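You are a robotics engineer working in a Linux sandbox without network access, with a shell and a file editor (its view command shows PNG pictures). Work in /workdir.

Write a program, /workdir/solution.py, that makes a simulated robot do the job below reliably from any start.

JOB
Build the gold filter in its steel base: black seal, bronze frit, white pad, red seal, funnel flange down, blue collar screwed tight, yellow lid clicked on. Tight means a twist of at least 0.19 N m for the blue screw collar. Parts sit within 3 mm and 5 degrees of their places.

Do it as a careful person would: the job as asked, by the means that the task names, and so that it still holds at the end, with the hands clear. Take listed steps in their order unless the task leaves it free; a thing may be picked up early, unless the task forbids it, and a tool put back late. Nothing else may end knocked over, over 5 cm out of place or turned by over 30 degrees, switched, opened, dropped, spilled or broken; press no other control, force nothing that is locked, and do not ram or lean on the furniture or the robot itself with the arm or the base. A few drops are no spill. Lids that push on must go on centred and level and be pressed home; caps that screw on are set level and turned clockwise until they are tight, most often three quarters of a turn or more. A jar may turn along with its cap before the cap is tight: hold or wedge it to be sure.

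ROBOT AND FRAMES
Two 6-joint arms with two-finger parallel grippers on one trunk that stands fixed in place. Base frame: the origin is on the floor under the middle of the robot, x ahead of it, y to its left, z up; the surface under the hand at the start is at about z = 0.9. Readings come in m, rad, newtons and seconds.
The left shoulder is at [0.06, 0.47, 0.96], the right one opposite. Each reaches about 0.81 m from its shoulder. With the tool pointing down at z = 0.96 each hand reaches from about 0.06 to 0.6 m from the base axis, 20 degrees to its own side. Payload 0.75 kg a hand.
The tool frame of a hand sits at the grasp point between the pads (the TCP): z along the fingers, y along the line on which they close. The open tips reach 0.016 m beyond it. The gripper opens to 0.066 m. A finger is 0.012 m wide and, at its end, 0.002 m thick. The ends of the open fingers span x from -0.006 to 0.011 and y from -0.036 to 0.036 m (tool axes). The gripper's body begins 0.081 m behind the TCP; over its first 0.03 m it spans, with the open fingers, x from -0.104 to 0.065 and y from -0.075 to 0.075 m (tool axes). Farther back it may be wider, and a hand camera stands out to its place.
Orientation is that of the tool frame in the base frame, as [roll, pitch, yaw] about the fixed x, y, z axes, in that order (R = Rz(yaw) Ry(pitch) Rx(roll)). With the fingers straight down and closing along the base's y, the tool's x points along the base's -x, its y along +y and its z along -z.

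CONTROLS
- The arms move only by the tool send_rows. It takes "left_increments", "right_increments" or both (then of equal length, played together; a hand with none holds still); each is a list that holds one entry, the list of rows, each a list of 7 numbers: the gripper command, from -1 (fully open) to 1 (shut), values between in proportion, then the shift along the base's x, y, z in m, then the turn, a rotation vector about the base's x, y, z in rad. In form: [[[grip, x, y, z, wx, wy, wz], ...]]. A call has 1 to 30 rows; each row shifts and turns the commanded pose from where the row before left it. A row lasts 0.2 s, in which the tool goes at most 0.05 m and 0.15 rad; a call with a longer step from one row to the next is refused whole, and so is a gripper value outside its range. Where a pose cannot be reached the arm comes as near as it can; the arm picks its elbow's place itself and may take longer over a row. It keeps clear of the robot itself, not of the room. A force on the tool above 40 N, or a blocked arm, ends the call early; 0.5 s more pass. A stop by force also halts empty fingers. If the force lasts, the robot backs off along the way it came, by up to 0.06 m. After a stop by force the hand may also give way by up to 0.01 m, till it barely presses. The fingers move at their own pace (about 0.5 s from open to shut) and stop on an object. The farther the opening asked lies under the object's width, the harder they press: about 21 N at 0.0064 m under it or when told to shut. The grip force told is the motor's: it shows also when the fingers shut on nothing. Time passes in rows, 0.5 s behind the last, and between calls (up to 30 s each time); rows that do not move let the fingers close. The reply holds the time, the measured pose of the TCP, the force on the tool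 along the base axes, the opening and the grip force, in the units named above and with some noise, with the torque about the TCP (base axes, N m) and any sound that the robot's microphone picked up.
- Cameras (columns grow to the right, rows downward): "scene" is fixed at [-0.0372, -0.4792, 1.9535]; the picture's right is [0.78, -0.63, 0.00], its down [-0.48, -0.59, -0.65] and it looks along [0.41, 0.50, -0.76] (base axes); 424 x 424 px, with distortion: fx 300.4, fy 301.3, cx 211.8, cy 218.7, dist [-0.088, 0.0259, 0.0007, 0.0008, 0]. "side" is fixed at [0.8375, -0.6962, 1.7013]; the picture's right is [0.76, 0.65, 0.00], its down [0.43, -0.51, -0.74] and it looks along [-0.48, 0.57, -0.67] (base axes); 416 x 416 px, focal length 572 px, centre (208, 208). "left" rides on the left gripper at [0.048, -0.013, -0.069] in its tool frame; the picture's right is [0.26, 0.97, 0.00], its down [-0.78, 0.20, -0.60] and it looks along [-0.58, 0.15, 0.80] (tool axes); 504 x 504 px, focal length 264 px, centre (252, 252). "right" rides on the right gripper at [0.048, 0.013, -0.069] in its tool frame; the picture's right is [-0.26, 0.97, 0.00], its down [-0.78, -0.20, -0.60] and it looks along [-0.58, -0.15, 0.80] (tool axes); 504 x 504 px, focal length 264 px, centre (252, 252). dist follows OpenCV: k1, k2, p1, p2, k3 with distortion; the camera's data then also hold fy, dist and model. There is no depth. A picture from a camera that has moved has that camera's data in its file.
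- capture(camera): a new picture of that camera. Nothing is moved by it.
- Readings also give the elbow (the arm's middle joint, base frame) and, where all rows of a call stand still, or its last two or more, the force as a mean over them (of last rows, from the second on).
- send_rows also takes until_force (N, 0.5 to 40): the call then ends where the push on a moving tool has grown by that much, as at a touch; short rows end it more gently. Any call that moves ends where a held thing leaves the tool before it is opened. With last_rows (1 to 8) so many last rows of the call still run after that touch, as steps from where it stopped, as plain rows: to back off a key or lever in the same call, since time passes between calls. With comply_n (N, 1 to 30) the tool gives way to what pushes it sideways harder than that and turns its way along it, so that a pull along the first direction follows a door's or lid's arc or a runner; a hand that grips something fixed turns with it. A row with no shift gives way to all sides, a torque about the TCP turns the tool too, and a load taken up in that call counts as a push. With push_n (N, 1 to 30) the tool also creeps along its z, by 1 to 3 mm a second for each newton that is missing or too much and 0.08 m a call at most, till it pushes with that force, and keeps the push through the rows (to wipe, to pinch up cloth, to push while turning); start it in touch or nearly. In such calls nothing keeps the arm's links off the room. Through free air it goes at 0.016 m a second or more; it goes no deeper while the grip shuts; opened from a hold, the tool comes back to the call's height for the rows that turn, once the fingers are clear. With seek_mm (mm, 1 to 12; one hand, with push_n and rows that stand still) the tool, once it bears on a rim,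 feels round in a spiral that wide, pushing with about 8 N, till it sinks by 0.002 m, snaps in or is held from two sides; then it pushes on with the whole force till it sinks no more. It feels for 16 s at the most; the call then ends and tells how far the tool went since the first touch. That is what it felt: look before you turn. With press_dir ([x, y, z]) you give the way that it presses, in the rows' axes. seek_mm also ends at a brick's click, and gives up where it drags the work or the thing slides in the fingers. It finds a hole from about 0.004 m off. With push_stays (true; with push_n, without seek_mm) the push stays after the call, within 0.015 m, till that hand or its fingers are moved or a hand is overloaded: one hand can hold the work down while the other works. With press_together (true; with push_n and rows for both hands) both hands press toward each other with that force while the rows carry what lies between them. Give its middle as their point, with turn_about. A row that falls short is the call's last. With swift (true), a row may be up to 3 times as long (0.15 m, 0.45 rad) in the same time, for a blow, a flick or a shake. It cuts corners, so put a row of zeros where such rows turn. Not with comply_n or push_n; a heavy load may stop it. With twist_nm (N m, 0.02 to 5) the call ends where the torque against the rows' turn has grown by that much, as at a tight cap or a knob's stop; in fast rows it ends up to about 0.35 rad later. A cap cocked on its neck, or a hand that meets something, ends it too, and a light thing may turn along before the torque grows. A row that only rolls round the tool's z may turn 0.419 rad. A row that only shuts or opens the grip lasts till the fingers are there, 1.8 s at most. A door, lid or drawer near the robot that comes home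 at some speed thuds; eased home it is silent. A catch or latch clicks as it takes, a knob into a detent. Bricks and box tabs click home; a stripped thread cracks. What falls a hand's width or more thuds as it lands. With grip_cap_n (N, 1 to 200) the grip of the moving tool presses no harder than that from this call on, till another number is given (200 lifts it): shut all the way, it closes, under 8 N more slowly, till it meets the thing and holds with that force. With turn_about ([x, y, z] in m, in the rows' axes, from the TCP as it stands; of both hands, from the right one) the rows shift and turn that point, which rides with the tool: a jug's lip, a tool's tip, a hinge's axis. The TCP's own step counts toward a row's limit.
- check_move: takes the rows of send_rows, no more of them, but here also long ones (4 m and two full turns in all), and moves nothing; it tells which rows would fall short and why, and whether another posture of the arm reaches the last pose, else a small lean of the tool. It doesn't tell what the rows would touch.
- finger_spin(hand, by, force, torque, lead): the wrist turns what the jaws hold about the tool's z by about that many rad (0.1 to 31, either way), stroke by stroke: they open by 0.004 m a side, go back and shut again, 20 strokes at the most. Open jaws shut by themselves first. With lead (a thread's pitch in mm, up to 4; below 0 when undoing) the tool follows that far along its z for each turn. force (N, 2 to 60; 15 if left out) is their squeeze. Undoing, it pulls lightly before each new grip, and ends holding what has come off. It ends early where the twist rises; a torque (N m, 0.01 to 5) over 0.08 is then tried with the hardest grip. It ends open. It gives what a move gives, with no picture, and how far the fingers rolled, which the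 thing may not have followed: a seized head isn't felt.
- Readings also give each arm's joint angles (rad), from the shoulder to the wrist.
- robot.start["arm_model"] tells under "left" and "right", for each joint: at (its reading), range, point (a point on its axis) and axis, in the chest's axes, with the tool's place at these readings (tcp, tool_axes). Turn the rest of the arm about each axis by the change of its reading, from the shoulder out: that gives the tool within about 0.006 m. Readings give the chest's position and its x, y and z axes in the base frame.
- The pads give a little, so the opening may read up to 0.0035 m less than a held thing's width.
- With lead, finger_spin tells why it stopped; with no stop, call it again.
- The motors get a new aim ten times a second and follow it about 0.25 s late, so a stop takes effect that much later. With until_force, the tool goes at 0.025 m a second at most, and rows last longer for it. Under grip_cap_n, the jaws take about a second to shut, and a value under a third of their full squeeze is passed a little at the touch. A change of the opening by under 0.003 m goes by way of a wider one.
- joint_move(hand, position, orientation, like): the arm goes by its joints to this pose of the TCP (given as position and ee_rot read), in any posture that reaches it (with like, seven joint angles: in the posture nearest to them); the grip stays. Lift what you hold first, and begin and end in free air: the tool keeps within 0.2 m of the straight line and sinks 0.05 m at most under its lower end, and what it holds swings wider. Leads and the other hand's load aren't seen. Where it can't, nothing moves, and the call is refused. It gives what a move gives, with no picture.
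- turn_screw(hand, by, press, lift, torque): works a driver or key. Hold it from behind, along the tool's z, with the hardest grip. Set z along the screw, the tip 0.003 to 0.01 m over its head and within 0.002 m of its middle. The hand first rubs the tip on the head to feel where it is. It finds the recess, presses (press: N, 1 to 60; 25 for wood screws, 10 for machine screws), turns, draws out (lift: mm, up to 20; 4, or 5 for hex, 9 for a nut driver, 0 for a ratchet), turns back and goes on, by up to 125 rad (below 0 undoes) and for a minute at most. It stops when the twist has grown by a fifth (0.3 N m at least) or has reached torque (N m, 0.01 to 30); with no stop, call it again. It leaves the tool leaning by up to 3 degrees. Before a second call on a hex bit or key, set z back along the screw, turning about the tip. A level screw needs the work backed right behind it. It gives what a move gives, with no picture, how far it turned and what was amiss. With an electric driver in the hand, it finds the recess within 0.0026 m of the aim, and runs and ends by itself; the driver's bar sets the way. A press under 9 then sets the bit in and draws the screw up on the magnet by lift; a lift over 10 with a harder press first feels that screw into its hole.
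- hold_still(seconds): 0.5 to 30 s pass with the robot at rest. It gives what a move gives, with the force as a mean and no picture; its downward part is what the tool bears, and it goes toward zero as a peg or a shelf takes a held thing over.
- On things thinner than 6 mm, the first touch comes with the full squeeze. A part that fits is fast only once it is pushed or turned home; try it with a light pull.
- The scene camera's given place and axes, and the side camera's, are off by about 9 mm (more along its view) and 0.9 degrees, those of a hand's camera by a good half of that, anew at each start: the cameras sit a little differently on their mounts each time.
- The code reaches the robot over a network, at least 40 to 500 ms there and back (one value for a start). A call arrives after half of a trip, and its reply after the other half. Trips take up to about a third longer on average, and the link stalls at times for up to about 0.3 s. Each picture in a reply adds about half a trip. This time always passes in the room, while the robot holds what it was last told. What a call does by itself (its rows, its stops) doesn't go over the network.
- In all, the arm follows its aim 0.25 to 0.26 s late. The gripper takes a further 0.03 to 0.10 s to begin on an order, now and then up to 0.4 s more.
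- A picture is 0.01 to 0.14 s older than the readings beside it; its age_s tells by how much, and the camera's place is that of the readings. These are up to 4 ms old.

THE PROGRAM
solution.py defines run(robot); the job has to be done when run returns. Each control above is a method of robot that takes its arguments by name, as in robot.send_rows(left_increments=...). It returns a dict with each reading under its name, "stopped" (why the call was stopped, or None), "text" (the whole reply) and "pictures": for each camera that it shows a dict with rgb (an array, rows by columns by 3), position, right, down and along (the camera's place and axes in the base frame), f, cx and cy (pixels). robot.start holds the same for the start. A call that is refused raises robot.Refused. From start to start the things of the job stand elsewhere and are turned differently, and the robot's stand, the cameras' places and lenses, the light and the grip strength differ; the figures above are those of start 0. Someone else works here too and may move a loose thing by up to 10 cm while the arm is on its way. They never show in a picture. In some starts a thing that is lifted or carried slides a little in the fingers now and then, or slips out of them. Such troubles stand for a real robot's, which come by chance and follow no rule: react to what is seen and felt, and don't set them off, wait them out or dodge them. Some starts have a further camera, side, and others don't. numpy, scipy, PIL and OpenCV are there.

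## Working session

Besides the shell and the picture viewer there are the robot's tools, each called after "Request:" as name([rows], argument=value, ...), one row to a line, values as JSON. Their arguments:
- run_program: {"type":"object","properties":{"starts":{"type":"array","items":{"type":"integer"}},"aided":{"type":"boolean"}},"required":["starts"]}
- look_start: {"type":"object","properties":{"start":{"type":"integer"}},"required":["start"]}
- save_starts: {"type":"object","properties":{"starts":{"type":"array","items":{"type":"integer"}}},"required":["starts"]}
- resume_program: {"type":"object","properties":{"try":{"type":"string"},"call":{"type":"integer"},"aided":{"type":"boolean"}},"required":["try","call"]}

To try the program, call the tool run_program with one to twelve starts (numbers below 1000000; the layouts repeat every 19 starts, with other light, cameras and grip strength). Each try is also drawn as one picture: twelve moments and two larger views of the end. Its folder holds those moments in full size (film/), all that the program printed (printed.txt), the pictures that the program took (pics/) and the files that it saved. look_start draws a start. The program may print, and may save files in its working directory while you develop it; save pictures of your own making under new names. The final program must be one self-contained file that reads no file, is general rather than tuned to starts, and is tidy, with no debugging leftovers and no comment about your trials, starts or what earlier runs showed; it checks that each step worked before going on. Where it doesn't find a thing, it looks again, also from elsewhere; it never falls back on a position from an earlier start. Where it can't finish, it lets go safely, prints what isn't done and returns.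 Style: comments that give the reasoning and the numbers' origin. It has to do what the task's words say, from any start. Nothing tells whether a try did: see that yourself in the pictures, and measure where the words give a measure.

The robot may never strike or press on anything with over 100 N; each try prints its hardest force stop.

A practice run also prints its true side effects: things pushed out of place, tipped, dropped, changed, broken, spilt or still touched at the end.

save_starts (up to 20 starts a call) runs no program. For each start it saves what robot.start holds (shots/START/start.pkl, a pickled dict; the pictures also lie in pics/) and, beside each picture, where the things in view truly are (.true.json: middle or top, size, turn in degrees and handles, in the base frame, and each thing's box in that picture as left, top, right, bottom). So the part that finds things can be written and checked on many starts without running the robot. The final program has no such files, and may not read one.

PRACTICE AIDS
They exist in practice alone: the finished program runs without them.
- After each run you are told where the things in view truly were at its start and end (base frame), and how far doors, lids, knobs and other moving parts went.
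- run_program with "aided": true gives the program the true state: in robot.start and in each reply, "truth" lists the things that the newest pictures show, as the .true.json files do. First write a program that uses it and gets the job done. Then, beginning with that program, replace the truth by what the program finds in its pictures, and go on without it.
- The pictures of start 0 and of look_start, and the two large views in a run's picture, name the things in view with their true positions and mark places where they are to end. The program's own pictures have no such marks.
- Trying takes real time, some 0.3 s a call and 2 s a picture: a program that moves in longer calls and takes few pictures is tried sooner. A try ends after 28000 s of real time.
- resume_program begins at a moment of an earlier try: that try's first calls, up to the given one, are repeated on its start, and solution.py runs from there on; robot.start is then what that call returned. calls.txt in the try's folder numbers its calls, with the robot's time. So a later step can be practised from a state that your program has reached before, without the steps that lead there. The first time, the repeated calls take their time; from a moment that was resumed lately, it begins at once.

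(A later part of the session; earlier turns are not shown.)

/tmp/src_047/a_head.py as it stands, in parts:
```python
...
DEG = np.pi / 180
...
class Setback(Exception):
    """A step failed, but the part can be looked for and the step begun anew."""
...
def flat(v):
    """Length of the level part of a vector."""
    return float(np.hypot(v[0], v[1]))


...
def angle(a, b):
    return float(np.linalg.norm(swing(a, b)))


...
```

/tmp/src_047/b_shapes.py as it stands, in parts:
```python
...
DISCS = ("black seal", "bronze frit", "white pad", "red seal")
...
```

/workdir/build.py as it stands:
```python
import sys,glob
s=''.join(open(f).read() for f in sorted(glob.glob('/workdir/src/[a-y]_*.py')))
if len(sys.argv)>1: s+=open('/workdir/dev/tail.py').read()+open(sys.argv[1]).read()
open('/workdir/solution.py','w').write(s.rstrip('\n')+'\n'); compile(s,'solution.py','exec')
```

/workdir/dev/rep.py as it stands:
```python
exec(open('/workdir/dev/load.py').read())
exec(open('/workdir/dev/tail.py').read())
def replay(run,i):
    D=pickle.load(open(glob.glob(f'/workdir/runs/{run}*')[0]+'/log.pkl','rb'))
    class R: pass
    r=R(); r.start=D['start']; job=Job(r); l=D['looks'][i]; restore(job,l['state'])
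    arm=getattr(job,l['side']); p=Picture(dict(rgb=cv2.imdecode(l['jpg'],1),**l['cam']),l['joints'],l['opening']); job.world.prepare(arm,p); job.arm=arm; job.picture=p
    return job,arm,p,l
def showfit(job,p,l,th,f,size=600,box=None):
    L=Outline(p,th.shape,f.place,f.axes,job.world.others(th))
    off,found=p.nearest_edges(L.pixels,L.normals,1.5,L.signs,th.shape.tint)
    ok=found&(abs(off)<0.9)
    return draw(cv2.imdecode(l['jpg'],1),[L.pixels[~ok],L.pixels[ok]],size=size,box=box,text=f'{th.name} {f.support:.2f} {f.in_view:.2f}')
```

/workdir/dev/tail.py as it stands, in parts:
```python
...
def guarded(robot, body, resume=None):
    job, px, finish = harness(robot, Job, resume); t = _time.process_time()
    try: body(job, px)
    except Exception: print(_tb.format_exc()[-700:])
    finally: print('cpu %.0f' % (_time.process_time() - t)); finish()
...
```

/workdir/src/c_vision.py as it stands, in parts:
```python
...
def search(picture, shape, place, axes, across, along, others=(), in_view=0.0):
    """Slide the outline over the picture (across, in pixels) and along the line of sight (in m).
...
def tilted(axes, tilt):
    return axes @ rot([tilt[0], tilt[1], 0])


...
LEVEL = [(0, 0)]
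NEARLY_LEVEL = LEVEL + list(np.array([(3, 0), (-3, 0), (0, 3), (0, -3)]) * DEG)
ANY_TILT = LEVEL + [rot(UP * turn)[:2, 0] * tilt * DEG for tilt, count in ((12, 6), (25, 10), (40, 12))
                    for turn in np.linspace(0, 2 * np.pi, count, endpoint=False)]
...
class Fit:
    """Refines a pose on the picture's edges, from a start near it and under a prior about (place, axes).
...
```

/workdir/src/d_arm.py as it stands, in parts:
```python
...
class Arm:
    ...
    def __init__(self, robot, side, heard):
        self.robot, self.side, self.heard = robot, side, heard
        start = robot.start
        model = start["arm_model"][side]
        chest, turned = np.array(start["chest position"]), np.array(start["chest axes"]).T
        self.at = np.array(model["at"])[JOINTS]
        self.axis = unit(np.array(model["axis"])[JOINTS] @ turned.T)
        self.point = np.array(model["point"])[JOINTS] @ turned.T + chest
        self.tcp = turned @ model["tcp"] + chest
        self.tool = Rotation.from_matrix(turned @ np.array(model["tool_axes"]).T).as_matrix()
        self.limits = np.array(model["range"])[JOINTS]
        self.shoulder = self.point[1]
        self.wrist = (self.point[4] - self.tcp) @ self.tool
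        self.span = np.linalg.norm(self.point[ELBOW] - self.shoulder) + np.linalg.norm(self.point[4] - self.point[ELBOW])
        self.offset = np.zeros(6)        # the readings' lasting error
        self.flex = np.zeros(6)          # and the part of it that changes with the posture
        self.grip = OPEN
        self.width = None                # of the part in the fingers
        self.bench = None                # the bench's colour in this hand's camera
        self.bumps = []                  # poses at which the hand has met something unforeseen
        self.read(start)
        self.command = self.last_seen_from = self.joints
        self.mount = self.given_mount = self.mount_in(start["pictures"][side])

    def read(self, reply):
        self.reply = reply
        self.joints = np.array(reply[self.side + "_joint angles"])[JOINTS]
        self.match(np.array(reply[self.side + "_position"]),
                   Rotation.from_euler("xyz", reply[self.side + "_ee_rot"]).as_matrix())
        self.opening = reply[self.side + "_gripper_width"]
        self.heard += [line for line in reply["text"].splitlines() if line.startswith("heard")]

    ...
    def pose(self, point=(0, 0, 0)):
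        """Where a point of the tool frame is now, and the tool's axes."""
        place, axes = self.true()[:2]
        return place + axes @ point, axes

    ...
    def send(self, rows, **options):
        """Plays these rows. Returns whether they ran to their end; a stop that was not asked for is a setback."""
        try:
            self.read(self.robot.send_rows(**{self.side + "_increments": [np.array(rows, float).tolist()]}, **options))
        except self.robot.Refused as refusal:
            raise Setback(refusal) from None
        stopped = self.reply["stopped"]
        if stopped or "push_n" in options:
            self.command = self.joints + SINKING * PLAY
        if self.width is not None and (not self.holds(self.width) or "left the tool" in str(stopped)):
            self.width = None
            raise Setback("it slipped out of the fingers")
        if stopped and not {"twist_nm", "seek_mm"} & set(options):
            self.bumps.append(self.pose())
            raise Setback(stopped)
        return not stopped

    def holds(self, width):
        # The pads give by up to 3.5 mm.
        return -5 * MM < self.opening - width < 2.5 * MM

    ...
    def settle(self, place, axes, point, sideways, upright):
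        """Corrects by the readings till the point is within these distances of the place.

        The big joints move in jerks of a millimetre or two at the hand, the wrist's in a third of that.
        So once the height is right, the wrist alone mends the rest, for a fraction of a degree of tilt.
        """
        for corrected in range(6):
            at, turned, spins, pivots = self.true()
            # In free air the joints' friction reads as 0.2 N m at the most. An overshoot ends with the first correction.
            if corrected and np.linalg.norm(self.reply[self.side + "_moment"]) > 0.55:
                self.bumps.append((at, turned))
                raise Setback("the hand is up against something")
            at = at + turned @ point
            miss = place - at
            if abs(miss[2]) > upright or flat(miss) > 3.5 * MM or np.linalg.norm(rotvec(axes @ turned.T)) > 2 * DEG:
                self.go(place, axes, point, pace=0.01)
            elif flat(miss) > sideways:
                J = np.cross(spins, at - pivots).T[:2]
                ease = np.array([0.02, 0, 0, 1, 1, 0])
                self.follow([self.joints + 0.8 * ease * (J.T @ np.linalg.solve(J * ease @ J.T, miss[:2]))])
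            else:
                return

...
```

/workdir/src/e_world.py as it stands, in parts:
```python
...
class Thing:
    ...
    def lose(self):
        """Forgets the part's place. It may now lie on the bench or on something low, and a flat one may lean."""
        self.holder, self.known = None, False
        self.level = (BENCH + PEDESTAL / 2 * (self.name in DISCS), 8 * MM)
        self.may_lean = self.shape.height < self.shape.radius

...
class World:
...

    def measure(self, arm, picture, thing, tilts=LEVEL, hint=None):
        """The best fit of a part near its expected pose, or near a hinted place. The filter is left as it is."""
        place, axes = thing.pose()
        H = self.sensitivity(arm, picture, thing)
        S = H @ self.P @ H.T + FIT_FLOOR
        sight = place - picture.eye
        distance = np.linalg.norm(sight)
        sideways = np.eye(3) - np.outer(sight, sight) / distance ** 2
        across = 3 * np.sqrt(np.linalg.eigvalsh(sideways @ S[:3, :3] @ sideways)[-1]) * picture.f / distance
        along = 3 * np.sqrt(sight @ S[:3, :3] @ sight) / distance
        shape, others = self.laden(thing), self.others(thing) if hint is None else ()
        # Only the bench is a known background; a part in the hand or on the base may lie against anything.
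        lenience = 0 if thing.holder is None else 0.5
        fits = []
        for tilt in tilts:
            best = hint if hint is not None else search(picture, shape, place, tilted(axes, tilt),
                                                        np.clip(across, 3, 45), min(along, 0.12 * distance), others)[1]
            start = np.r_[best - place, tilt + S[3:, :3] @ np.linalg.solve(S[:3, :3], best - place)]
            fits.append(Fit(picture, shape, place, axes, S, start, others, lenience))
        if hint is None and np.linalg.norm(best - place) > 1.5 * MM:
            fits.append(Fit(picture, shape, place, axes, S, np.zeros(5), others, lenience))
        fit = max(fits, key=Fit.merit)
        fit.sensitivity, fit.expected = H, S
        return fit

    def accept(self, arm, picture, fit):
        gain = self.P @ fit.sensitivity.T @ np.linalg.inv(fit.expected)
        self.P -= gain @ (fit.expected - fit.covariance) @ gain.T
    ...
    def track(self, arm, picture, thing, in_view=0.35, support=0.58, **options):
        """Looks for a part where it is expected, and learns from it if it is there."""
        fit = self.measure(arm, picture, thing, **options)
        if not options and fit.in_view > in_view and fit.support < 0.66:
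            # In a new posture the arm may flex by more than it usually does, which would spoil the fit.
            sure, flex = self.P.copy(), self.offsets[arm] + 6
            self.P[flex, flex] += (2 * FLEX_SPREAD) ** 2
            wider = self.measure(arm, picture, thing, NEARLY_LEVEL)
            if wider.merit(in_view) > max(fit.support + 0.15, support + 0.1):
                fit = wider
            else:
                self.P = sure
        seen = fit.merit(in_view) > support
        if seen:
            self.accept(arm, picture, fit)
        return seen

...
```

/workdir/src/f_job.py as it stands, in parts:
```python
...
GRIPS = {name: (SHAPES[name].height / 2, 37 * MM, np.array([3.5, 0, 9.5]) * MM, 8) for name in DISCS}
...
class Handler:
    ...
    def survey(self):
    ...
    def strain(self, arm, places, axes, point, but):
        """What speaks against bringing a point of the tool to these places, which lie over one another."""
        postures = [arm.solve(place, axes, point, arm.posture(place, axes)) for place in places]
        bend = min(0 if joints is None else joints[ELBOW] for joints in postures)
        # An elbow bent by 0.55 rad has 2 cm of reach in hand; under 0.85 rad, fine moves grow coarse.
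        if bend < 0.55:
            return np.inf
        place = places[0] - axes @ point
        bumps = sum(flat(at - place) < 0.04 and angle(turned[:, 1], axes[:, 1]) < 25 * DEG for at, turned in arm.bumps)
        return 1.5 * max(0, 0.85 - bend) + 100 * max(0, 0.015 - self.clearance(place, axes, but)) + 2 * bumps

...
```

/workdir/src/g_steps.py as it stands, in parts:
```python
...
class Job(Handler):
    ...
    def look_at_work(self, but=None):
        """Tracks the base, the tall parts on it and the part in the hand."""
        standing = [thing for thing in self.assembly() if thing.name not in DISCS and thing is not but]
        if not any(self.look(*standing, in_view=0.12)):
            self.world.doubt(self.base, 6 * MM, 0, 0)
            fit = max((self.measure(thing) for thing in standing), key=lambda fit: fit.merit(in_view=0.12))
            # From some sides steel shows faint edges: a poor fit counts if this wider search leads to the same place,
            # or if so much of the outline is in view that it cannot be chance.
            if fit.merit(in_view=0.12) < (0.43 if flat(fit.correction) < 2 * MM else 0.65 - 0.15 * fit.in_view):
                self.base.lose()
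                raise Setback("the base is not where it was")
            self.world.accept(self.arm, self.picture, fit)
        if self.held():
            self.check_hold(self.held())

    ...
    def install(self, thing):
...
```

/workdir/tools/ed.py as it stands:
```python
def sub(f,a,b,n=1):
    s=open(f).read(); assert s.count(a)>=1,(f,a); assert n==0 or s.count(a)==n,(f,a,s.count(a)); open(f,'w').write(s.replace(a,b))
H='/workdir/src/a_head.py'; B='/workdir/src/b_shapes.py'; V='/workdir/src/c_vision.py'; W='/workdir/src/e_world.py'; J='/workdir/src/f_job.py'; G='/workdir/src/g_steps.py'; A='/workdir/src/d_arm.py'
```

```bash
cd /workdir/runs; for d in 03[0-9]_* 04[0-8]_*; do s=$(grep -E "slipped|SLID|not seen in|Stopped" $d/printed.txt 2>/dev/null | cut -c1-70 | head -4 | tr '\n' '|'); [ -n "$s" ] && echo "$d: $s"; done; ls -d 03[0-9]_* 04[0-8]_* | wc -l
```

```text
031_start12: SLID black seal call 27 [0.2 0.2 2.7] 5|SLID collar call 229 [-2.  -0.1 -1.6] 11|SLID collar call 231 [ 0.9  0.1 -4.3] 7|
031_start29: bronze frit: it is not seen in the fingers; trying again|bronze frit: it slipped out of the fingers; trying again|
031_start30: SLID bronze frit call 60 [ 1.1 -0.   2.4] 0|
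031_start31: SLID bronze frit call 63 [1.  0.  2.3] 0|SLID collar call 222 [ 0.8  0.4 -2.5] 4|SLID collar call 224 [ 1.6 -0.1 -3.3] 7|
031_start33: SLID funnel call 158 [ 0.4 -0.1  2.9] 1|SLID collar call 224 [ 0.8  0.4 -2.4] 4|
032_start12: SLID collar call 123 [ 1.   0.  -0.1] 7|
032_start31: SLID funnel call 29 [1.5 0.1 2.7] 0|SLID collar call 94 [ 1.2  0.  -0.2] 7|
033_start31: SLID collar call 117 [ 1.2  0.1 -0.1] 7|
034_start18: SLID funnel call 38 [ 3.5  0.5 -3.8] 1|
035_start39: black seal: it slipped out of the fingers; trying again|bronze frit: it slipped out of the fingers; trying again|white pad: it slipped out of the fingers; trying again|red seal: it slipped out of the fingers; trying again|
035_start40: black seal: it slipped out of the fingers; trying again|bronze frit: it is not seen in the fingers; trying again|bronze frit: it slipped out of the fingers; trying again|bronze frit: it slipped out of the fingers; trying again|
035_start41: black seal: it slipped out of the fingers; trying again|bronze frit: it slipped out of the fingers; trying again|white pad: it slipped out of the fingers; trying again|white pad: it slipped out of the fingers; trying again|
035_start42: black seal: it slipped out of the fingers; trying again|bronze frit: it slipped out of the fingers; trying again|SLID bronze frit call 132 [ 3.9  1.2 -1.7] 1|bronze frit: it slipped out of the fingers; trying again|
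035_start43: black seal: it slipped out of the fingers; trying again|bronze frit: it slipped out of the fingers; trying again|SLID bronze frit call 134 [ 3.3  0.9 -3.8] 5|SLID bronze frit call 138 [-3.8 -0.9  3.1] 9|
035_start44: black seal: it slipped out of the fingers; trying again|bronze frit: it slipped out of the fingers; trying again|white pad: it slipped out of the fingers; trying again|red seal: it slipped out of the fingers; trying again|
036_start47: SLID black seal call 25 [ 0.4 -0.2 -3.4] 4|bronze frit: it slipped out of the fingers; trying again|SLID white pad call 125 [-2.1  0.4  1.7] 2|SLID red seal call 150 [ 0.4 -0.3 -3.3] 4|
036_start51: SLID white pad call 106 [ 2.   0.4 -1.8] 2|SLID white pad call 111 [ 2.   0.4 -1.6] 3|
036_start54: black seal: it is not seen in the fingers; trying again|black seal: it is not seen in the fingers; trying again|black seal: it is not seen in the fingers; trying again|black seal: it is not seen in the fingers; trying again|
037_start54: SLID black seal call 23 [0.2 0.1 2.6] 5|SLID black seal call 26 [-0.1 -0.1 -2.9] 5|SLID white pad call 91 [-2.4  0.5  2.1] 3|
037_start55: SLID collar call 217 [-1.2 -0.1  0.1] 8|
037_start57: SLID bronze frit call 74 [ 2.4 -0.   2.8] 5|SLID collar call 190 [ 1.1  0.  10.1] 1|SLID lid call 347 [ 0.7 -0.  -0.6] 8|
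037_start59: SLID collar call 185 [-1.5  0.3 -0.7] 9|Stopped: the lid could not be put in place. Not done: lid.|
037_start60: SLID funnel call 146 [0.9 0.1 3.3] 1|SLID funnel call 176 [ 2.8  0.3 -2.3] 0|SLID collar call 229 [-1.5  0.1 -0.1] 8|
037_start61: SLID white pad call 99 [ 3.6 -0.9 -4.3] 2|SLID white pad call 108 [-3.9  0.6  5.1] 2|
038_start59: SLID lid call 519 [-1.2 -0.1 -0.2] 8|SLID lid call 521 [ 2.   0.1 -0.4] 16|
039_start67: red seal: it slipped out of the fingers; trying again|SLID funnel call 194 [ 2.5 -0.2 -6.1] 1|
039_start68: bronze frit: it slipped out of the fingers; trying again|SLID lid call 534 [2.1 0.1 4.2] 2|
039_start70: SLID lid call 360 [ 5.  -0.1  2.5] 4|SLID lid call 373 [-0.2 -0.  -1.3] 7|
039_start71: SLID funnel call 182 [ 5.8  0.4 -3.6] 8|SLID funnel call 184 [ 3.7 -0.4 -3.1] 6|SLID funnel call 191 [ 3.   0.3 -1.2] 8|Stopped: the lid could not be put in place. Not done: lid.|
039_start72: SLID white pad call 100 [ 2.1 -0.   3.7] 3|
039_start73: SLID lid call 426 [ 0.6 -0.  -0.6] 7|
040_start71: SLID collar call 208 [ 1.1 -0.1 -0.2] 7|
040_start76: SLID collar call 214 [-1.3 -0.1 -0.2] 9|SLID lid call 379 [ 1.2 -0.1 -0.2] 11|
040_start77: SLID funnel call 149 [ 1.5  0.1 -6.6] 0|
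040_start78: SLID collar call 194 [-1.   0.2 -0.5] 9|
040_start80: SLID funnel call 147 [2.  0.1 3.8] 0|
041_start81: SLID collar call 191 [-1.9  0.3 -0.7] 11|
041_start82: SLID bronze frit call 64 [ 5.2 -0.4  1.1] 13|bronze frit: it slipped out of the fingers; trying again|
041_start83: bronze frit: it slipped out of the fingers; trying again|
041_start84: bronze frit: it slipped out of the fingers; trying again|SLID funnel call 172 [1.9 0.8 2.3] 1|
041_start85: SLID black seal call 40 [1.6 0.1 2.4] 3|SLID funnel call 164 [ 2.4 -0.1  2.3] 1|
041_start86: SLID collar call 185 [ 0.  -0.1  6.7] 0|
042_start83: SLID bronze frit call 63 [ 3.7 -0.   5.1] 10|SLID bronze frit call 65 [1.  0.1 0.6] 18|    raise Setback("it slipped out of the fingers")|<run_path>.Setback: it slipped out of the fingers|
043_start47: bronze frit: it slipped out of the fingers; trying again|
043_start84: SLID red seal call 139 [1.  0.  2.6] 1|
044_start103: funnel: it is not seen in the fingers; trying again|
045_start107: SLID lid call 298 [-0.9  0.  -0.1] 7|
046_start104: SLID lid call 385 [-0.9  0.   0.4] 8|SLID lid call 387 [ 0.8 -0.  -1.2] 11|
047_start200: lid: it slipped out of the fingers; trying again|
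047_start205: lid: it slipped out of the fingers; trying again|Stopped: the lid could not be put in place. Not done: lid.|
047_start206: Stopped: the collar could not be put in place. Not done: collar, lid.|
047_start207: Stopped: the funnel could not be put in place. Not done: funnel, colla|
048_start205: SLID black seal call 27 [ 0.1 -0.3  2.7] 6|SLID red seal call 110 [ 1.8 -0.   2.3] 1|
048_start207: bronze frit: it slipped out of the fingers; trying again|SLID bronze frit call 83 [0.6 0.  5.5] 1|bronze frit: it slipped out of the fingers; trying again|Stopped: the bronze frit could not be put in place. Not done: bronze f|
120
```

```bash
cd /workdir/runs; for d in 041_start83 041_start84 043_start47 039_start68 048_start207; do echo "== $d"; n=$(grep -n "frit: it slipped" $d/detail.txt | head -1 | cut -d: -f1); sed -n "$((n-9)),$((n+1))p" $d/detail.txt | cut -c1-230; done
```

```text
== 041_start83
   [56] send_rows l 5  p [0.4577, 0.1294, 0.9251] F [1.9, -3.0, -0.7] Mz 0.01 w 0.0659
   [57] send_rows l 5  p [0.4576, 0.1291, 0.9292] F [2.1, -2.1, -1.7] Mz -0.02 w 0.0659
  [58] L17 l bronze frit view 1.00 sup 1.00 surp 0.8 [-0.2 -0.2  0.1] [-0. -0.]  TRUE [0.46, 0.129, 0.917] yaw -88.0 tilt 0
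   [59] send_rows l 1 {'grip_cap_n': 8} p [0.4581, 0.1295, 0.9306] F [1.3, -1.1, 0.5] Mz 0.02 w 0.0359
   [60] send_rows l 5  p [0.4586, 0.1298, 0.9525] F [0.3, -0.5, -2.9] Mz -0.02 w 0.0359
  [61] L18 l bronze frit view 1.00 sup 1.00 surp 0.2 [-0.1  0.1  0.1] [0.2 0.1] over [ 16.3 192.1  36.6] 0.1 TRUE [ 14. 190.  37.] tilt 0
  [61] L18 l bronze frit view 1.00 sup 1.00 surp 0.1 [-0.2  0.1  0.2] [0.2 0.1] over [ 16.3 192.1  36.6] 0.1 TRUE [ 14. 190.  37.] tilt 0
MARK 'carry bronze frit' call 61 t 94.8 {}
   [62] send_rows l 11  p [0.4374, 0.0258, 1.0111] F [5.0, -4.2, 0.6] Mz -0.05 w 0.0117 stopped in row 10 (left hand): the held thing left the tool; the commanded pose is now the measured one
bronze frit: it slipped out of the fingers; trying again
MARK 'recover bronze frit' call 62 t 97.9 {}
== 041_start84
   [50] send_rows l 5  p [0.4189, 0.105, 0.9285] F [0.4, 0.2, -1.2] Mz 0.02 w 0.0659
   [51] send_rows l 5  p [0.4183, 0.1043, 0.9294] F [1.9, -2.2, -1.6] Mz 0.02 w 0.0659
  [52] L17 l bronze frit view 1.00 sup 0.98 surp 0.7 [0.1 0.  0.1] [-0.1 -0.2]  TRUE [0.418, 0.108, 0.917] yaw -84.0 tilt 0
   [53] send_rows l 1 {'grip_cap_n': 8} p [0.4183, 0.1043, 0.9302] F [3.2, -3.0, -0.4] Mz 0.0 w 0.0361
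   [54] send_rows l 5  p [0.4186, 0.1036, 0.9525] F [0.3, -0.2, -3.0] Mz -0.01 w 0.0361
  [55] L18 l bronze frit view 1.00 sup 0.97 surp 0.4 [0.1 0.1 0.4] [0.3 0.2] over [ 49.  134.3  37.4] 0.1 TRUE [ 49. 134.  38.] tilt 0
  [55] L18 l bronze frit view 1.00 sup 0.97 surp 0.1 [0.  0.1 0.4] [0.3 0.2] over [ 49.  134.3  37.4] 0.1 TRUE [ 49. 134.  38.] tilt 0
MARK 'carry bronze frit' call 55 t 96.0 {}
   [56] send_rows l 10  p [0.3832, 0.0212, 1.0111] F [5.9, -7.3, 1.7] Mz -0.03 w 0.0176 stopped in row 10 (left hand): the held thing left the tool; the commanded pose is now the measured one
bronze frit: it slipped out of the fingers; trying again
MARK 'recover bronze frit' call 56 t 99.4 {}
== 043_start47
   [52] send_rows l 5  p [0.4006, 0.1711, 0.9215] F [-3.7, 1.4, 0.0] Mz 0.03 w 0.0656
   [53] send_rows l 5  p [0.4016, 0.1707, 0.9208] F [-2.0, 0.6, -0.5] Mz -0.06 w 0.0656
  [54] L18 l bronze frit view 1.00 sup 1.00 surp 0.5 [ 0.1  0.1 -0.1] [0.1 0. ]  TRUE [0.404, 0.168, 0.917] yaw -117.0 tilt 0
   [55] send_rows l 1 {'grip_cap_n': 8} p [0.4022, 0.1708, 0.9209] F [-2.1, 0.7, 0.8] Mz -0.01 w 0.036
   [56] send_rows l 5  p [0.4032, 0.1706, 0.9426] F [-0.2, -1.4, -1.8] Mz 0.07 w 0.0366
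  [57] L19 l bronze frit view 1.00 sup 0.47 surp 0.6 [-0.6 -0.1  0.2] [0.3 0.2] over [-83.5 169.4  37. ] 0.3 TRUE [-84. 166.  16.] tilt 1
  [57] L19 l bronze frit view 1.00 sup 0.47 surp 0.2 [-0.6  0.2  0.4] [0.4 0.4] over [-83.5 169.4  37. ] 0.3 TRUE [-84. 166.  16.] tilt 1
MARK 'carry bronze frit' call 57 t 87.7 {}
   [58] send_rows l 12  p [0.4033, 0.1705, 0.9454] F [-1.2, -0.5, -1.0] Mz 0.03 w 0.0173 stopped in row 1 (left hand): the held thing left the tool; the commanded pose is now the measured one
bronze frit: it slipped out of the fingers; trying again
MARK 'recover bronze frit' call 58 t 88.9 {}
== 039_start68
  [81] L22 l bronze frit view 1.00 sup 1.00 surp 0.7 [-0.2  0.1 -0.1] [-0. -0.]  TRUE [0.475, 0.118, 0.917] yaw -100.0 tilt 0
   [82] send_rows l 5  p [0.4735, 0.1151, 0.9333] F [-0.2, -0.9, 0.3] Mz -0.01 w 0.0654
  [83] L23 l bronze frit view 1.00 sup 1.00 surp 1.0 [-0.4  0.  -0.2] [0. 0.]  TRUE [0.475, 0.118, 0.917] yaw -100.0 tilt 0
   [84] send_rows l 1 {'grip_cap_n': 8} p [0.4745, 0.115, 0.9344] F [-2.2, 1.6, -0.1] Mz 0.02 w 0.036
   [85] send_rows l 5  p [0.4743, 0.114, 0.957] F [1.0, -1.3, -2.2] Mz -0.02 w 0.036
  [86] L24 l bronze frit view 1.00 sup 0.95 surp 0.8 [ 0.3 -0.4  0.7] [ 0.1 -0.1] over [ 58.5 142.   37.5] 0.4 TRUE [ 59. 140.  39.] tilt 0
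  [86] L24 l bronze frit view 1.00 sup 0.95 surp 0.3 [ 0.3 -0.4  0.7] [ 0.1 -0.1] over [ 58.5 142.   37.5] 0.4 TRUE [ 59. 140.  39.] tilt 0
MARK 'carry bronze frit' call 86 t 133.3 {}
   [87] send_rows l 11  p [0.4305, -0.0042, 1.0154] F [6.2, -7.4, 1.0] Mz 0.0 w 0.0217 stopped in row 11 (left hand): the held thing left the tool; the commanded pose is now the measured one
bronze frit: it slipped out of the fingers; trying again
MARK 'recover bronze frit' call 87 t 136.4 {}
== 048_start207
   [51] send_rows l 5  p [0.5064, 0.1531, 0.9248] F [-2.2, 0.5, -0.6] Mz -0.06 w 0.0658
   [52] send_rows l 5  p [0.5062, 0.1526, 0.9252] F [0.8, -0.6, -1.0] Mz 0.01 w 0.0658
  [53] L20 l bronze frit view 1.00 sup 0.98 surp 0.5 [-0.1  0.  -0.1] [ 0.1 -0.1]  TRUE [0.503, 0.149, 0.917] yaw -77.0 tilt 0
   [54] send_rows l 1 {'grip_cap_n': 8} p [0.5063, 0.1521, 0.9259] F [-1.1, 0.7, -0.5] Mz -0.03 w 0.036
   [55] send_rows l 5  p [0.5066, 0.1518, 0.9456] F [0.4, 0.0, -2.2] Mz -0.04 w 0.0369
  [56] L21 l bronze frit view 1.00 sup 0.31 surp 5.3 [-2.4  4.  -2.2] [-3.  -3.7] over [121.  128.5  34.1] 0.7 TRUE [124. 130.  15.] tilt 0
  [56] L21 l bronze frit view 1.00 sup 0.66 surp 5.2 [ -0.6   4.4 -15.7] [-3.2  0.2] over [121.  128.5  34.1] 0.7 TRUE [124. 130.  15.] tilt 0
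MARK 'carry bronze frit' call 56 t 91.3 {}
   [57] send_rows l 13  p [0.5068, 0.1519, 0.9461] F [1.7, -2.2, 1.2] Mz -0.04 w 0.0143 stopped in row 1 (left hand): the held thing left the tool; the commanded pose is now the measured one
bronze frit: it slipped out of the fingers; trying again
MARK 'recover bronze frit' call 57 t 92.8 {}
```

```bash
cd /workdir; ls old; grep -n "grip_cap_n" -r dev/*.py old/* 2>/dev/null | cut -c1-170 | head -40; cat dev/slide.py dev/discs.py | cut -c1-200
```

```text
src_020
dev/x5.py:29:            arm.set_grip(SHUT,grip_cap_n=15)
dev/x6.py:30:            arm.set_grip(SHUT,grip_cap_n=15)
dev/y1.py:9:    r = px.send_rows(right_increments=[[Z]], grip_cap_n=200); st('grip', r)
dev/y2.py:9:    r = px.send_rows(right_increments=[[Z]], grip_cap_n=200); st('grip', r)
dev/y3.py:10:    r = px.send_rows(right_increments=[[Z]], grip_cap_n=200); st('grip', r)
dev/y4.py:8:    st('grip', S([Z], grip_cap_n=200))
old/src_020/g_steps.py:184:            arm.set_grip(SHUT, grip_cap_n=squeeze)
old/src_020/f_job.py:234:        arm.set_grip(SHUT, grip_cap_n=squeeze)
exec(open('/workdir/dev/rep.py').read())
import collections
from multiprocessing import Pool
def tp(truth,name):
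    t=truth.get(TN[name])
    if not t: return None
    c=np.array(t['centre'],float)
    if name=='base': y=np.radians(t['yaw']); c[:2]-=0.011*np.array([-np.sin(y),np.cos(y)])
    c[2]-=SHAPES[name].height/2
    return c
def one(r):
    rng=np.random.default_rng(1); out=[]
    D=pickle.load(open(r+'/log.pkl','rb'))
    class R: pass
    rb=R(); rb.start=D['start']; job=Job(rb)
    for i,l in enumerate(D['looks']):
        held=[n for n,t in l['state']['things'].items() if t['holder'] in('left','right')]
        if not held or 'base' not in [f['name'] for f in l['fits']] or tp(l['truth'],'base') is None or tp(l['truth'],held[0]) is None: continue
        n=held[0]; true=tp(l['truth'],n)-tp(l['truth'],'base')
        if flat(true)>0.012: continue
        rgb=cv2.imdecode(l['jpg'],1)
        for trial in range(3):
            restore(job,copy.deepcopy(l['state'])); arm=job.arm=getattr(job,l['side']); p=job.picture=Picture(dict(rgb=rgb,**l['cam']),l['joints'],l['opening']); job.world.prepare(arm,p); arm.joints=l
            th=job.things[n]
            for t in job.assembly():
                if t.name not in DISCS: job.track(t,in_view=0.12)
            if trial:
                a=rng.uniform(0,2*np.pi); th.place=th.place+np.array([np.cos(a),0,np.sin(a)])*rng.uniform(1.5,6)*MM; th.axes=rot([0,rng.normal()*4*DEG,0])@th.axes
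            try: job.check_hold(th); e=job.over_base(th)[0]-true; h=unit((job.base.place-p.eye)*(1,1,0)); out.append((n,trial>0,e@h*1e3,e@np.cross(UP,h)*1e3,e[2]*1e3,r[5:],i))
            except Setback: out.append((n,trial>0,np.nan,np.nan,np.nan,r[5:],i))
    return out
if __name__=='__main__':
    cv2.setNumThreads(1)
    O=sum(Pool(2).map(one,sorted(glob.glob('runs/026_start*'))),[])
    for n in SEATS:
        for t in (False,True):
            a=np.array([o[2:5] for o in O if o[0]==n and o[1]==t]); bad=[(o[5][4:],o[6],round(o[2],1),round(o[4],1)) for o in O if o[0]==n and o[1]==t and not (np.hypot(o[2],o[3])<2.2 and abs(o[4])<4)
            print('%-11s'%n,t,len(a),np.nanmean(a,0).round(2),np.nanstd(a,0).round(2),len(bad),[tuple(map(str,b)) for b in bad[:5]])
def run(robot):
    def body(job, px):
        job.survey()
        for n in DISCS: job.install(job.things[n])
    guarded(robot, body)
```

```bash
cd /workdir; cat > /tmp/e1.py <<'E'
exec(open('/workdir/tools/ed.py').read())
sub(W,'''    def measure(self, arm, picture, thing, tilts=LEVEL, hint=None):
        """The best fit of a part near its expected pose, or near a hinted place. The filter is left as it is."""
''','''    def measure(self, arm, picture, thing, tilts=LEVEL, hint=None, hops=0):
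        """The best fit of a part near its expected pose, or near a hinted place. The filter is left as it is.

        Glare and neighbouring circles can hold a fit a few millimetres off; hops are further starts round the best so far.
        """
''')
sub(W,'''        fit = max(fits, key=Fit.merit)
''','''        fit = max(fits, key=Fit.merit)
        for hop in np.random.default_rng(0).multivariate_normal(np.zeros(5), S / 4, hops):
            start = fit.correction + hop
            start[:3] = search(picture, shape, place + start[:3], tilted(axes, start[3:]), 5, 0, others)[1] - place
            fit = max(fit, Fit(picture, shape, place, axes, S, start, others, lenience), key=Fit.merit)
''')
sub(W,'fit.support < 0.66:','fit.support < 0.75:')
sub(W,'wider = self.measure(arm, picture, thing, NEARLY_LEVEL)','wider = self.measure(arm, picture, thing, hops=30)')
sub(V,'''NEARLY_LEVEL = LEVEL + list(np.array([(3, 0), (-3, 0), (0, 3), (0, -3)]) * DEG)
''','')
sub(G,'fit = max((self.measure(thing) for thing in standing)','fit = max((self.measure(thing, hops=30) for thing in standing)')
sub(G,'''                self.base.lose()
                raise Setback("the base is not where it was")''','''                self.base.lose()
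                self.arm.shun()
                raise Setback("the base is not where it was")''')
sub(A,'''        self.bumps = []                  # poses at which the hand has met something unforeseen''','''        self.shunned = []                # poses at which something went wrong: the next try comes from another side''')
sub(A,'''            self.bumps.append(self.pose())
''','''            self.shun()
''')
sub(A,'''                self.bumps.append((at, turned))
''','''                self.shun()
''')
sub(A,'''    def holds(self, width):''','''    def shun(self):
        self.shunned.append(self.pose())

    def holds(self, width):''')
sub(J,'bumps = sum(flat(at - place) < 0.04 and angle(turned[:, 1], axes[:, 1]) < 25 * DEG for at, turned in arm.bumps)','failed = sum(flat(at - place) < 0.04 and angle(turned[:, 1], axes[:, 1]) < 25 * DEG for at, turned in arm.shunned)')
sub(J,'+ 2 * bumps','+ 2 * failed')
E
python /tmp/e1.py; cat > dev/d20.py <<'E'
for _n in DISCS: GRIPS[_n] = GRIPS[_n][:3] + (20,)
def run(robot):
    def body(job, px):
        job.survey()
        for n in DISCS: job.install(job.things[n])
        if px.start.get('left_position') and abs(job.base.place[1] - 0.023) < 0.006 and abs(job.base.place[0] - 0.382) < 0.006: job.install(job.funnel)
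    guarded(robot, body)
E
python build.py dev/d20.py
```

```text
(no output)
```

Request:
run_program(starts=[207,47,68,82,83,84,29,67], aided=true)

```text
start 207: the program ran to its end; ended at 196 s after 132 calls; force stops 0; side effects: none; picture: runs/050_start207/film.png
truly, at the start (base frame, m): steel filter base middle [0.393, 0.023, 0.93], turned -84.0 degrees; black seal middle [0.433, 0.133, 0.916], turned -77.0 degrees; bronze frit middle [0.503, 0.15, 0.917], turned -77.0 degrees; white filter pad middle [0.416, 0.203, 0.916], turned -77.0 degrees; red seal middle [0.486, 0.22, 0.916], turned -77.0 degrees; clear filter funnel middle [0.354, -0.117, 0.93], turned -66.0 degrees; blue screw collar middle [0.475, -0.285, 0.91], turned -139.0 degrees; yellow funnel lid middle [0.437, -0.162, 0.906], turned -76.0 degrees; disc rest middle [0.459, 0.176, 0.907], turned -77.0 degrees; hood light switch middle [0.509, 0.35, 1.3], turned to 14.0 degrees (shut -14.0, open 14.0); waste bottle cap middle [0.715, 0.115, 1.064], turned -90.0 degrees; waste bottle middle [0.715, 0.115, 0.986], turned -90.0 degrees
truly, at the end (base frame, m): steel filter base middle [0.393, 0.023, 0.93], turned -84.0 degrees; black seal middle [0.383, 0.022, 0.945], turned -72.0 degrees; bronze frit middle [0.382, 0.022, 0.949], turned -95.0 degrees; white filter pad middle [0.382, 0.023, 0.952], turned -100.0 degrees; red seal middle [0.383, 0.022, 0.955], turned -162.0 degrees; clear filter funnel middle [0.354, -0.117, 0.93], turned -66.0 degrees; blue screw collar middle [0.475, -0.285, 0.91], turned -139.0 degrees; yellow funnel lid middle [0.437, -0.162, 0.906], turned -76.0 degrees; disc rest middle [0.46, 0.176, 0.907], turned -77.0 degrees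; waste bottle cap middle [0.715, 0.115, 1.064], turned -90.0 degrees; waste bottle middle [0.715, 0.115, 0.986], turned -90.0 degrees; short stir bar middle [0.724, -0.035, 0.908], turned -82.0 degrees; glass dish middle [0.735, -0.035, 0.907], turned -90.0 degrees; long stir bar middle [0.746, -0.035, 0.908], turned -102.0 degrees; memory module middle [0.662, -0.245, 0.905], turned -85.0 degrees; wash bottle middle [0.726, 0.224, 1.005], turned -30.0 degrees
truly, parts that move: hood light switch turns from -14 (shut) to 14 (open) degrees: 14 at the start, 14 to 14 on the way, 14 at the end; left waste cupboard door turns from 0 (shut) to 108 (open) degrees: 0 at the start, 0 to 0 on the way, 0 at the end
cpu 11

start 47: the program ran to its end; ended at 190 s after 134 calls; force stops 0; side effects: none; picture: runs/050_start47/film.png
truly, at the start (base frame, m): steel filter base middle [0.477, 0.005, 0.93], turned 67.0 degrees; black seal middle [0.339, 0.201, 0.916], turned -117.0 degrees; bronze frit middle [0.404, 0.169, 0.917], turned -117.0 degrees; white filter pad middle [0.372, 0.266, 0.916], turned -117.0 degrees; red seal middle [0.436, 0.233, 0.916], turned -117.0 degrees; clear filter funnel middle [0.347, 0.076, 0.93], turned -80.0 degrees; blue screw collar middle [0.505, -0.125, 0.91], turned 103.0 degrees; yellow funnel lid middle [0.373, -0.154, 0.906], turned -64.0 degrees; disc rest middle [0.388, 0.217, 0.907], turned -117.0 degrees; hood light switch middle [0.509, 0.35, 1.3], turned to 14.0 degrees (shut -14.0, open 14.0)
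truly, at the end (base frame, m): steel filter base middle [0.477, 0.005, 0.93], turned 67.0 degrees; white filter pad middle [0.488, 0.001, 0.952], turned -131.0 degrees; red seal middle [0.487, 0.001, 0.955], turned -132.0 degrees; clear filter funnel middle [0.347, 0.076, 0.93], turned -80.0 degrees; blue screw collar middle [0.505, -0.125, 0.91], turned 103.0 degrees; yellow funnel lid middle [0.373, -0.154, 0.906], turned -64.0 degrees; disc rest middle [0.389, 0.216, 0.907], turned -117.0 degrees; waste bottle cap middle [0.715, 0.115, 1.064], turned -90.0 degrees; waste bottle middle [0.715, 0.115, 0.986], turned -90.0 degrees; short stir bar middle [0.724, -0.035, 0.908], turned -82.0 degrees; glass dish middle [0.735, -0.035, 0.907], turned -90.0 degrees; long stir bar middle [0.746, -0.035, 0.908], turned -102.0 degrees; wash bottle middle [0.726, 0.225, 1.005], turned -30.0 degrees; memory module middle [0.662, -0.245, 0.905], turned -85.0 degrees; laptop memory module middle [0.728, -0.205, 0.905], turned -86.0 degrees; intake tray middle [0.695, -0.25, 0.916], turned -86.0 degrees
truly, parts that move: hood light switch turns from -14 (shut) to 14 (open) degrees: 14 at the start, 14 to 14 on the way, 14 at the end; left waste cupboard door turns from 0 (shut) to 108 (open) degrees: 0 at the start, 0 to 0 on the way, 0 at the end
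cpu 11

start 68: the program ran to its end; ended at 208 s after 147 calls; force stops 0; side effects: none; picture: runs/050_start68/film.png
truly, at the start (base frame, m): steel filter base middle [0.427, -0.023, 0.93], turned -87.0 degrees; black seal middle [0.404, 0.131, 0.916], turned -100.0 degrees; bronze frit middle [0.475, 0.118, 0.917], turned -100.0 degrees; white filter pad middle [0.417, 0.201, 0.916], turned -100.0 degrees; red seal middle [0.488, 0.189, 0.916], turned -100.0 degrees; clear filter funnel middle [0.407, -0.136, 0.93], turned -14.0 degrees; blue screw collar middle [0.517, -0.169, 0.91], turned -89.0 degrees; yellow funnel lid middle [0.417, -0.33, 0.906], turned 110.0 degrees; disc rest middle [0.446, 0.16, 0.907], turned -100.0 degrees; hood light switch middle [0.559, 0.3, 1.3], turned to 14.0 degrees (shut -14.0, open 14.0)
truly, at the end (base frame, m): steel filter base middle [0.427, -0.023, 0.93], turned -87.0 degrees; white filter pad middle [0.417, -0.024, 0.952], turned -117.0 degrees; red seal middle [0.417, -0.024, 0.955], turned -122.0 degrees; clear filter funnel middle [0.407, -0.136, 0.93], turned -14.0 degrees; blue screw collar middle [0.517, -0.169, 0.91], turned -89.0 degrees; yellow funnel lid middle [0.417, -0.33, 0.906], turned 110.0 degrees; disc rest middle [0.447, 0.159, 0.907], turned -100.0 degrees; waste bottle cap middle [0.765, 0.065, 1.064], turned -90.0 degrees; waste bottle middle [0.765, 0.065, 0.986], turned -90.0 degrees; short stir bar middle [0.774, -0.085, 0.908], turned -82.0 degrees; glass dish middle [0.785, -0.085, 0.907], turned -90.0 degrees; long stir bar middle [0.796, -0.085, 0.908], turned -102.0 degrees; wash bottle middle [0.776, 0.174, 1.005], turned -30.0 degrees; memory module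 middle [0.712, -0.295, 0.905], turned -85.0 degrees; hood light switch middle [0.559, 0.3, 1.3], turned to 14.0 degrees (shut -14.0, open 14.0); intake tray middle [0.745, -0.3, 0.916], turned -86.0 degrees
truly, parts that move: hood light switch turns from -14 (shut) to 14 (open) degrees: 14 at the start, 14 to 14 on the way, 14 at the end; left waste cupboard door turns from 0 (shut) to 108 (open) degrees: 0 at the start, 0 to 0 on the way, 0 at the end
cpu 12

start 82: the program ran to its end; ended at 163 s after 126 calls; force stops 0; side effects: none; picture: runs/050_start82/film.png
truly, at the start (base frame, m): steel filter base middle [0.424, 0.023, 0.93], turned -84.0 degrees; black seal middle [0.482, 0.147, 0.916], turned -71.0 degrees; bronze frit middle [0.55, 0.171, 0.917], turned -71.0 degrees; white filter pad middle [0.458, 0.214, 0.916], turned -71.0 degrees; red seal middle [0.526, 0.238, 0.916], turned -71.0 degrees; clear filter funnel middle [0.442, -0.142, 0.93], turned 82.0 degrees; blue screw collar middle [0.54, -0.14, 0.91], turned -132.0 degrees; yellow funnel lid middle [0.393, -0.267, 0.906], turned 52.0 degrees; disc rest middle [0.504, 0.192, 0.907], turned -71.0 degrees; hood light switch middle [0.559, 0.35, 1.3], turned to 14.0 degrees (shut -14.0, open 14.0)
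truly, at the end (base frame, m): steel filter base middle [0.424, 0.023, 0.93], turned -84.0 degrees; white filter pad middle [0.413, 0.022, 0.952], turned -88.0 degrees; red seal middle [0.413, 0.022, 0.955], turned -126.0 degrees; clear filter funnel middle [0.442, -0.142, 0.93], turned 82.0 degrees; blue screw collar middle [0.54, -0.14, 0.91], turned -132.0 degrees; yellow funnel lid middle [0.393, -0.267, 0.906], turned 52.0 degrees; disc rest middle [0.504, 0.193, 0.907], turned -71.0 degrees; waste bottle cap middle [0.765, 0.115, 1.064], turned -90.0 degrees; waste bottle middle [0.765, 0.115, 0.986], turned -90.0 degrees; short stir bar middle [0.774, -0.035, 0.908], turned -82.0 degrees; glass dish middle [0.785, -0.035, 0.907], turned -90.0 degrees; long stir bar middle [0.796, -0.035, 0.908], turned -102.0 degrees; memory module middle [0.712, -0.245, 0.905], turned -85.0 degrees; wash bottle middle [0.776, 0.225, 1.005], turned -30.0 degrees; intake tray middle [0.745, -0.25, 0.916], turned -86.0 degrees; laptop memory module middle [0.778, -0.205, 0.905], turned -86.0 degrees
truly, parts that move: hood light switch turns from -14 (shut) to 14 (open) degrees: 14 at the start, 14 to 14 on the way, 14 at the end; left waste cupboard door turns from 0 (shut) to 108 (open) degrees: 0 at the start, 0 to 0 on the way, 0 at the end
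cpu 9

start 83: the program ran to its end; ended at 197 s after 134 calls; force stops 0; side effects: none; picture: runs/050_start83/film.png
truly, at the start (base frame, m): steel filter base middle [0.437, -0.065, 0.93], turned 113.0 degrees; black seal middle [0.388, 0.127, 0.916], turned -88.0 degrees; bronze frit middle [0.46, 0.129, 0.917], turned -88.0 degrees; white filter pad middle [0.386, 0.198, 0.916], turned -88.0 degrees; red seal middle [0.458, 0.201, 0.916], turned -88.0 degrees; clear filter funnel middle [0.546, 0.146, 0.93], turned -91.0 degrees; blue screw collar middle [0.517, -0.246, 0.91], turned 58.0 degrees; yellow funnel lid middle [0.528, 0.055, 0.906], turned 75.0 degrees; disc rest middle [0.423, 0.164, 0.907], turned -88.0 degrees; hood light switch middle [0.559, 0.35, 1.3], turned to 14.0 degrees (shut -14.0, open 14.0)
truly, at the end (base frame, m): steel filter base middle [0.437, -0.065, 0.93], turned 113.0 degrees; black seal middle [0.447, -0.061, 0.945], turned -81.0 degrees; bronze frit middle [0.446, -0.06, 0.949], turned -85.0 degrees; white filter pad middle [0.447, -0.061, 0.952], turned -102.0 degrees; red seal middle [0.447, -0.06, 0.955], turned -96.0 degrees; clear filter funnel middle [0.546, 0.146, 0.93], turned -91.0 degrees; blue screw collar middle [0.517, -0.246, 0.91], turned 58.0 degrees; yellow funnel lid middle [0.528, 0.055, 0.906], turned 75.0 degrees; disc rest middle [0.424, 0.162, 0.907], turned -88.0 degrees; short stir bar middle [0.774, -0.035, 0.908], turned -82.0 degrees; memory module middle [0.712, -0.245, 0.905], turned -85.0 degrees; glass dish middle [0.785, -0.035, 0.907], turned -90.0 degrees; waste bottle cap middle [0.765, 0.115, 1.064], turned -90.0 degrees; waste bottle middle [0.765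, 0.115, 0.986], turned -90.0 degrees; long stir bar middle [0.796, -0.035, 0.908], turned -102.0 degrees; intake tray middle [0.745, -0.25, 0.916], turned -86.0 degrees
truly, parts that move: hood light switch turns from -14 (shut) to 14 (open) degrees: 14 at the start, 14 to 14 on the way, 14 at the end; left waste cupboard door turns from 0 (shut) to 108 (open) degrees: 0 at the start, 0 to 0 on the way, 0 at the end
cpu 10

start 84: the program ran to its end; ended at 189 s after 118 calls; force stops 0; side effects: none; picture: runs/050_start84/film.png
truly, at the start (base frame, m): steel filter base middle [0.359, -0.029, 0.93], turned 107.0 degrees; black seal middle [0.346, 0.1, 0.916], turned -84.0 degrees; bronze frit middle [0.418, 0.108, 0.917], turned -84.0 degrees; white filter pad middle [0.339, 0.172, 0.916], turned -84.0 degrees; red seal middle [0.41, 0.179, 0.916], turned -84.0 degrees; clear filter funnel middle [0.323, -0.151, 0.93], turned -70.0 degrees; blue screw collar middle [0.497, -0.009, 0.91], turned -102.0 degrees; yellow funnel lid middle [0.36, -0.275, 0.906], turned -141.0 degrees; disc rest middle [0.378, 0.14, 0.907], turned -84.0 degrees; hood light switch middle [0.509, 0.3, 1.3], turned to 14.0 degrees (shut -14.0, open 14.0); waste bottle cap middle [0.715, 0.065, 1.064], turned -90.0 degrees
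truly, at the end (base frame, m): steel filter base middle [0.359, -0.029, 0.93], turned 107.0 degrees; white filter pad middle [0.37, -0.026, 0.952], turned -99.0 degrees; red seal middle [0.37, -0.027, 0.955], turned -103.0 degrees; clear filter funnel middle [0.323, -0.151, 0.93], turned -70.0 degrees; blue screw collar middle [0.497, -0.009, 0.91], turned -102.0 degrees; yellow funnel lid middle [0.36, -0.275, 0.906], turned -141.0 degrees; disc rest middle [0.378, 0.14, 0.907], turned -84.0 degrees; waste bottle cap middle [0.715, 0.065, 1.064], turned -90.0 degrees; waste bottle middle [0.715, 0.065, 0.986], turned -90.0 degrees; short stir bar middle [0.724, -0.085, 0.908], turned -82.0 degrees; glass dish middle [0.735, -0.085, 0.907], turned -90.0 degrees; long stir bar middle [0.746, -0.085, 0.908], turned -102.0 degrees; memory module middle [0.662, -0.295, 0.905], turned -85.0 degrees; wash bottle middle [0.726, 0.175, 1.005], turned -30.0 degrees; hood light switch middle [0.509, 0.3, 1.3], turned to 14.0 degrees (shut -14.0, open 14.0); intake tray middle [0.695, -0.3, 0.916], turned -86.0 degrees
truly, parts that move: hood light switch turns from -14 (shut) to 14 (open) degrees: 14 at the start, 14 to 14 on the way, 14 at the end; left waste cupboard door turns from 0 (shut) to 108 (open) degrees: 0 at the start, 0 to 0 on the way, 0 at the end
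cpu 9

start 29: the program ran to its end; ended at 215 s after 136 calls; force stops 0; side effects: none; picture: runs/050_start29/film.png
truly, at the start (base frame, m): steel filter base middle [0.341, -0.081, 0.93], turned -80.0 degrees; black seal middle [0.365, 0.062, 0.916], turned -97.0 degrees; bronze frit middle [0.436, 0.053, 0.917], turned -97.0 degrees; white filter pad middle [0.374, 0.134, 0.916], turned -97.0 degrees; red seal middle [0.446, 0.124, 0.916], turned -97.0 degrees; clear filter funnel middle [0.281, -0.21, 0.93], turned -19.0 degrees; blue screw collar middle [0.312, -0.305, 0.91], turned 135.0 degrees; yellow funnel lid middle [0.41, -0.193, 0.906], turned -63.0 degrees; disc rest middle [0.405, 0.093, 0.907], turned -97.0 degrees; hood light switch middle [0.459, 0.25, 1.3], turned to 14.0 degrees (shut -14.0, open 14.0); waste bottle cap middle [0.665, 0.015, 1.064], turned -90.0 degrees; memory module middle [0.612, -0.345, 0.905], turned -85.0 degrees; waste bottle middle [0.665, 0.015, 0.986], turned -90.0 degrees; wash bottle middle [0.676, 0.125, 1.005], turned -30.0 degrees; intake tray middle [0.645, -0.35, 0.916], turned -86.0 degrees; memory module middle [0.646, -0.352, 0.905], turned -87.0 degrees
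truly, at the end (base frame, m): steel filter base middle [0.341, -0.081, 0.93], turned -80.0 degrees; black seal middle [0.329, -0.083, 0.945], turned -103.0 degrees; bronze frit middle [0.329, -0.083, 0.949], turned -113.0 degrees; white filter pad middle [0.33, -0.083, 0.952], turned -114.0 degrees; red seal middle [0.329, -0.083, 0.955], turned -169.0 degrees; clear filter funnel middle [0.281, -0.21, 0.93], turned -19.0 degrees; blue screw collar middle [0.312, -0.305, 0.91], turned 135.0 degrees; yellow funnel lid middle [0.41, -0.193, 0.906], turned -63.0 degrees; disc rest middle [0.405, 0.093, 0.907], turned -97.0 degrees; waste bottle cap middle [0.665, 0.015, 1.064], turned -90.0 degrees; waste bottle middle [0.665, 0.015, 0.986], turned -90.0 degrees; short stir bar middle [0.674, -0.135, 0.908], turned -82.0 degrees; glass dish middle [0.685, -0.135, 0.907], turned -90.0 degrees; long stir bar middle [0.696, -0.135, 0.908], turned -102.0 degrees; memory module middle [0.612, -0.345, 0.905], turned -85.0 degrees; wash bottle middle [0.676, 0.125, 1.005], turned -30.0 degrees
truly, parts that move: hood light switch turns from -14 (shut) to 14 (open) degrees: 14 at the start, 14 to 14 on the way, 14 at the end; left waste cupboard door turns from 0 (shut) to 108 (open) degrees: 0 at the start, 0 to 0 on the way, 0 at the end
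cpu 10

start 67: the program ran to its end; ended at 213 s after 138 calls; force stops 0; side effects: none; picture: runs/050_start67/film.png
truly, at the start (base frame, m): steel filter base middle [0.341, -0.081, 0.93], turned -80.0 degrees; black seal middle [0.365, 0.062, 0.916], turned -97.0 degrees; bronze frit middle [0.436, 0.053, 0.917], turned -97.0 degrees; white filter pad middle [0.374, 0.134, 0.916], turned -97.0 degrees; red seal middle [0.446, 0.124, 0.916], turned -97.0 degrees; clear filter funnel middle [0.281, -0.21, 0.93], turned -19.0 degrees; blue screw collar middle [0.312, -0.305, 0.91], turned 135.0 degrees; yellow funnel lid middle [0.41, -0.193, 0.906], turned -63.0 degrees; disc rest middle [0.405, 0.093, 0.907], turned -97.0 degrees; hood light switch middle [0.459, 0.25, 1.3], turned to 14.0 degrees (shut -14.0, open 14.0); waste bottle cap middle [0.665, 0.015, 1.064], turned -90.0 degrees; waste bottle middle [0.665, 0.015, 0.986], turned -90.0 degrees; memory module middle [0.612, -0.345, 0.905], turned -85.0 degrees; wash bottle middle [0.676, 0.124, 1.005], turned -30.0 degrees; short stir bar middle [0.674, -0.135, 0.908], turned -82.0 degrees
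truly, at the end (base frame, m): steel filter base middle [0.341, -0.081, 0.93], turned -80.0 degrees; black seal middle [0.329, -0.083, 0.945], turned -102.0 degrees; bronze frit middle [0.33, -0.083, 0.949], turned -114.0 degrees; white filter pad middle [0.33, -0.083, 0.952], turned -115.0 degrees; red seal middle [0.33, -0.082, 0.955], turned -169.0 degrees; clear filter funnel middle [0.281, -0.21, 0.93], turned -19.0 degrees; blue screw collar middle [0.312, -0.305, 0.91], turned 135.0 degrees; yellow funnel lid middle [0.41, -0.193, 0.906], turned -63.0 degrees; disc rest middle [0.409, 0.09, 0.907], turned -98.0 degrees; waste bottle cap middle [0.665, 0.015, 1.064], turned -90.0 degrees; waste bottle middle [0.665, 0.015, 0.986], turned -90.0 degrees; short stir bar middle [0.674, -0.135, 0.908], turned -82.0 degrees; glass dish middle [0.685, -0.135, 0.907], turned -90.0 degrees; long stir bar middle [0.696, -0.135, 0.908], turned -102.0 degrees; memory module middle [0.612, -0.345, 0.905], turned -85.0 degrees; wash bottle middle [0.676, 0.124, 1.005], turned -30.0 degrees
truly, parts that move: hood light switch turns from -14 (shut) to 14 (open) degrees: 14 at the start, 14 to 14 on the way, 14 at the end
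cpu 10
```

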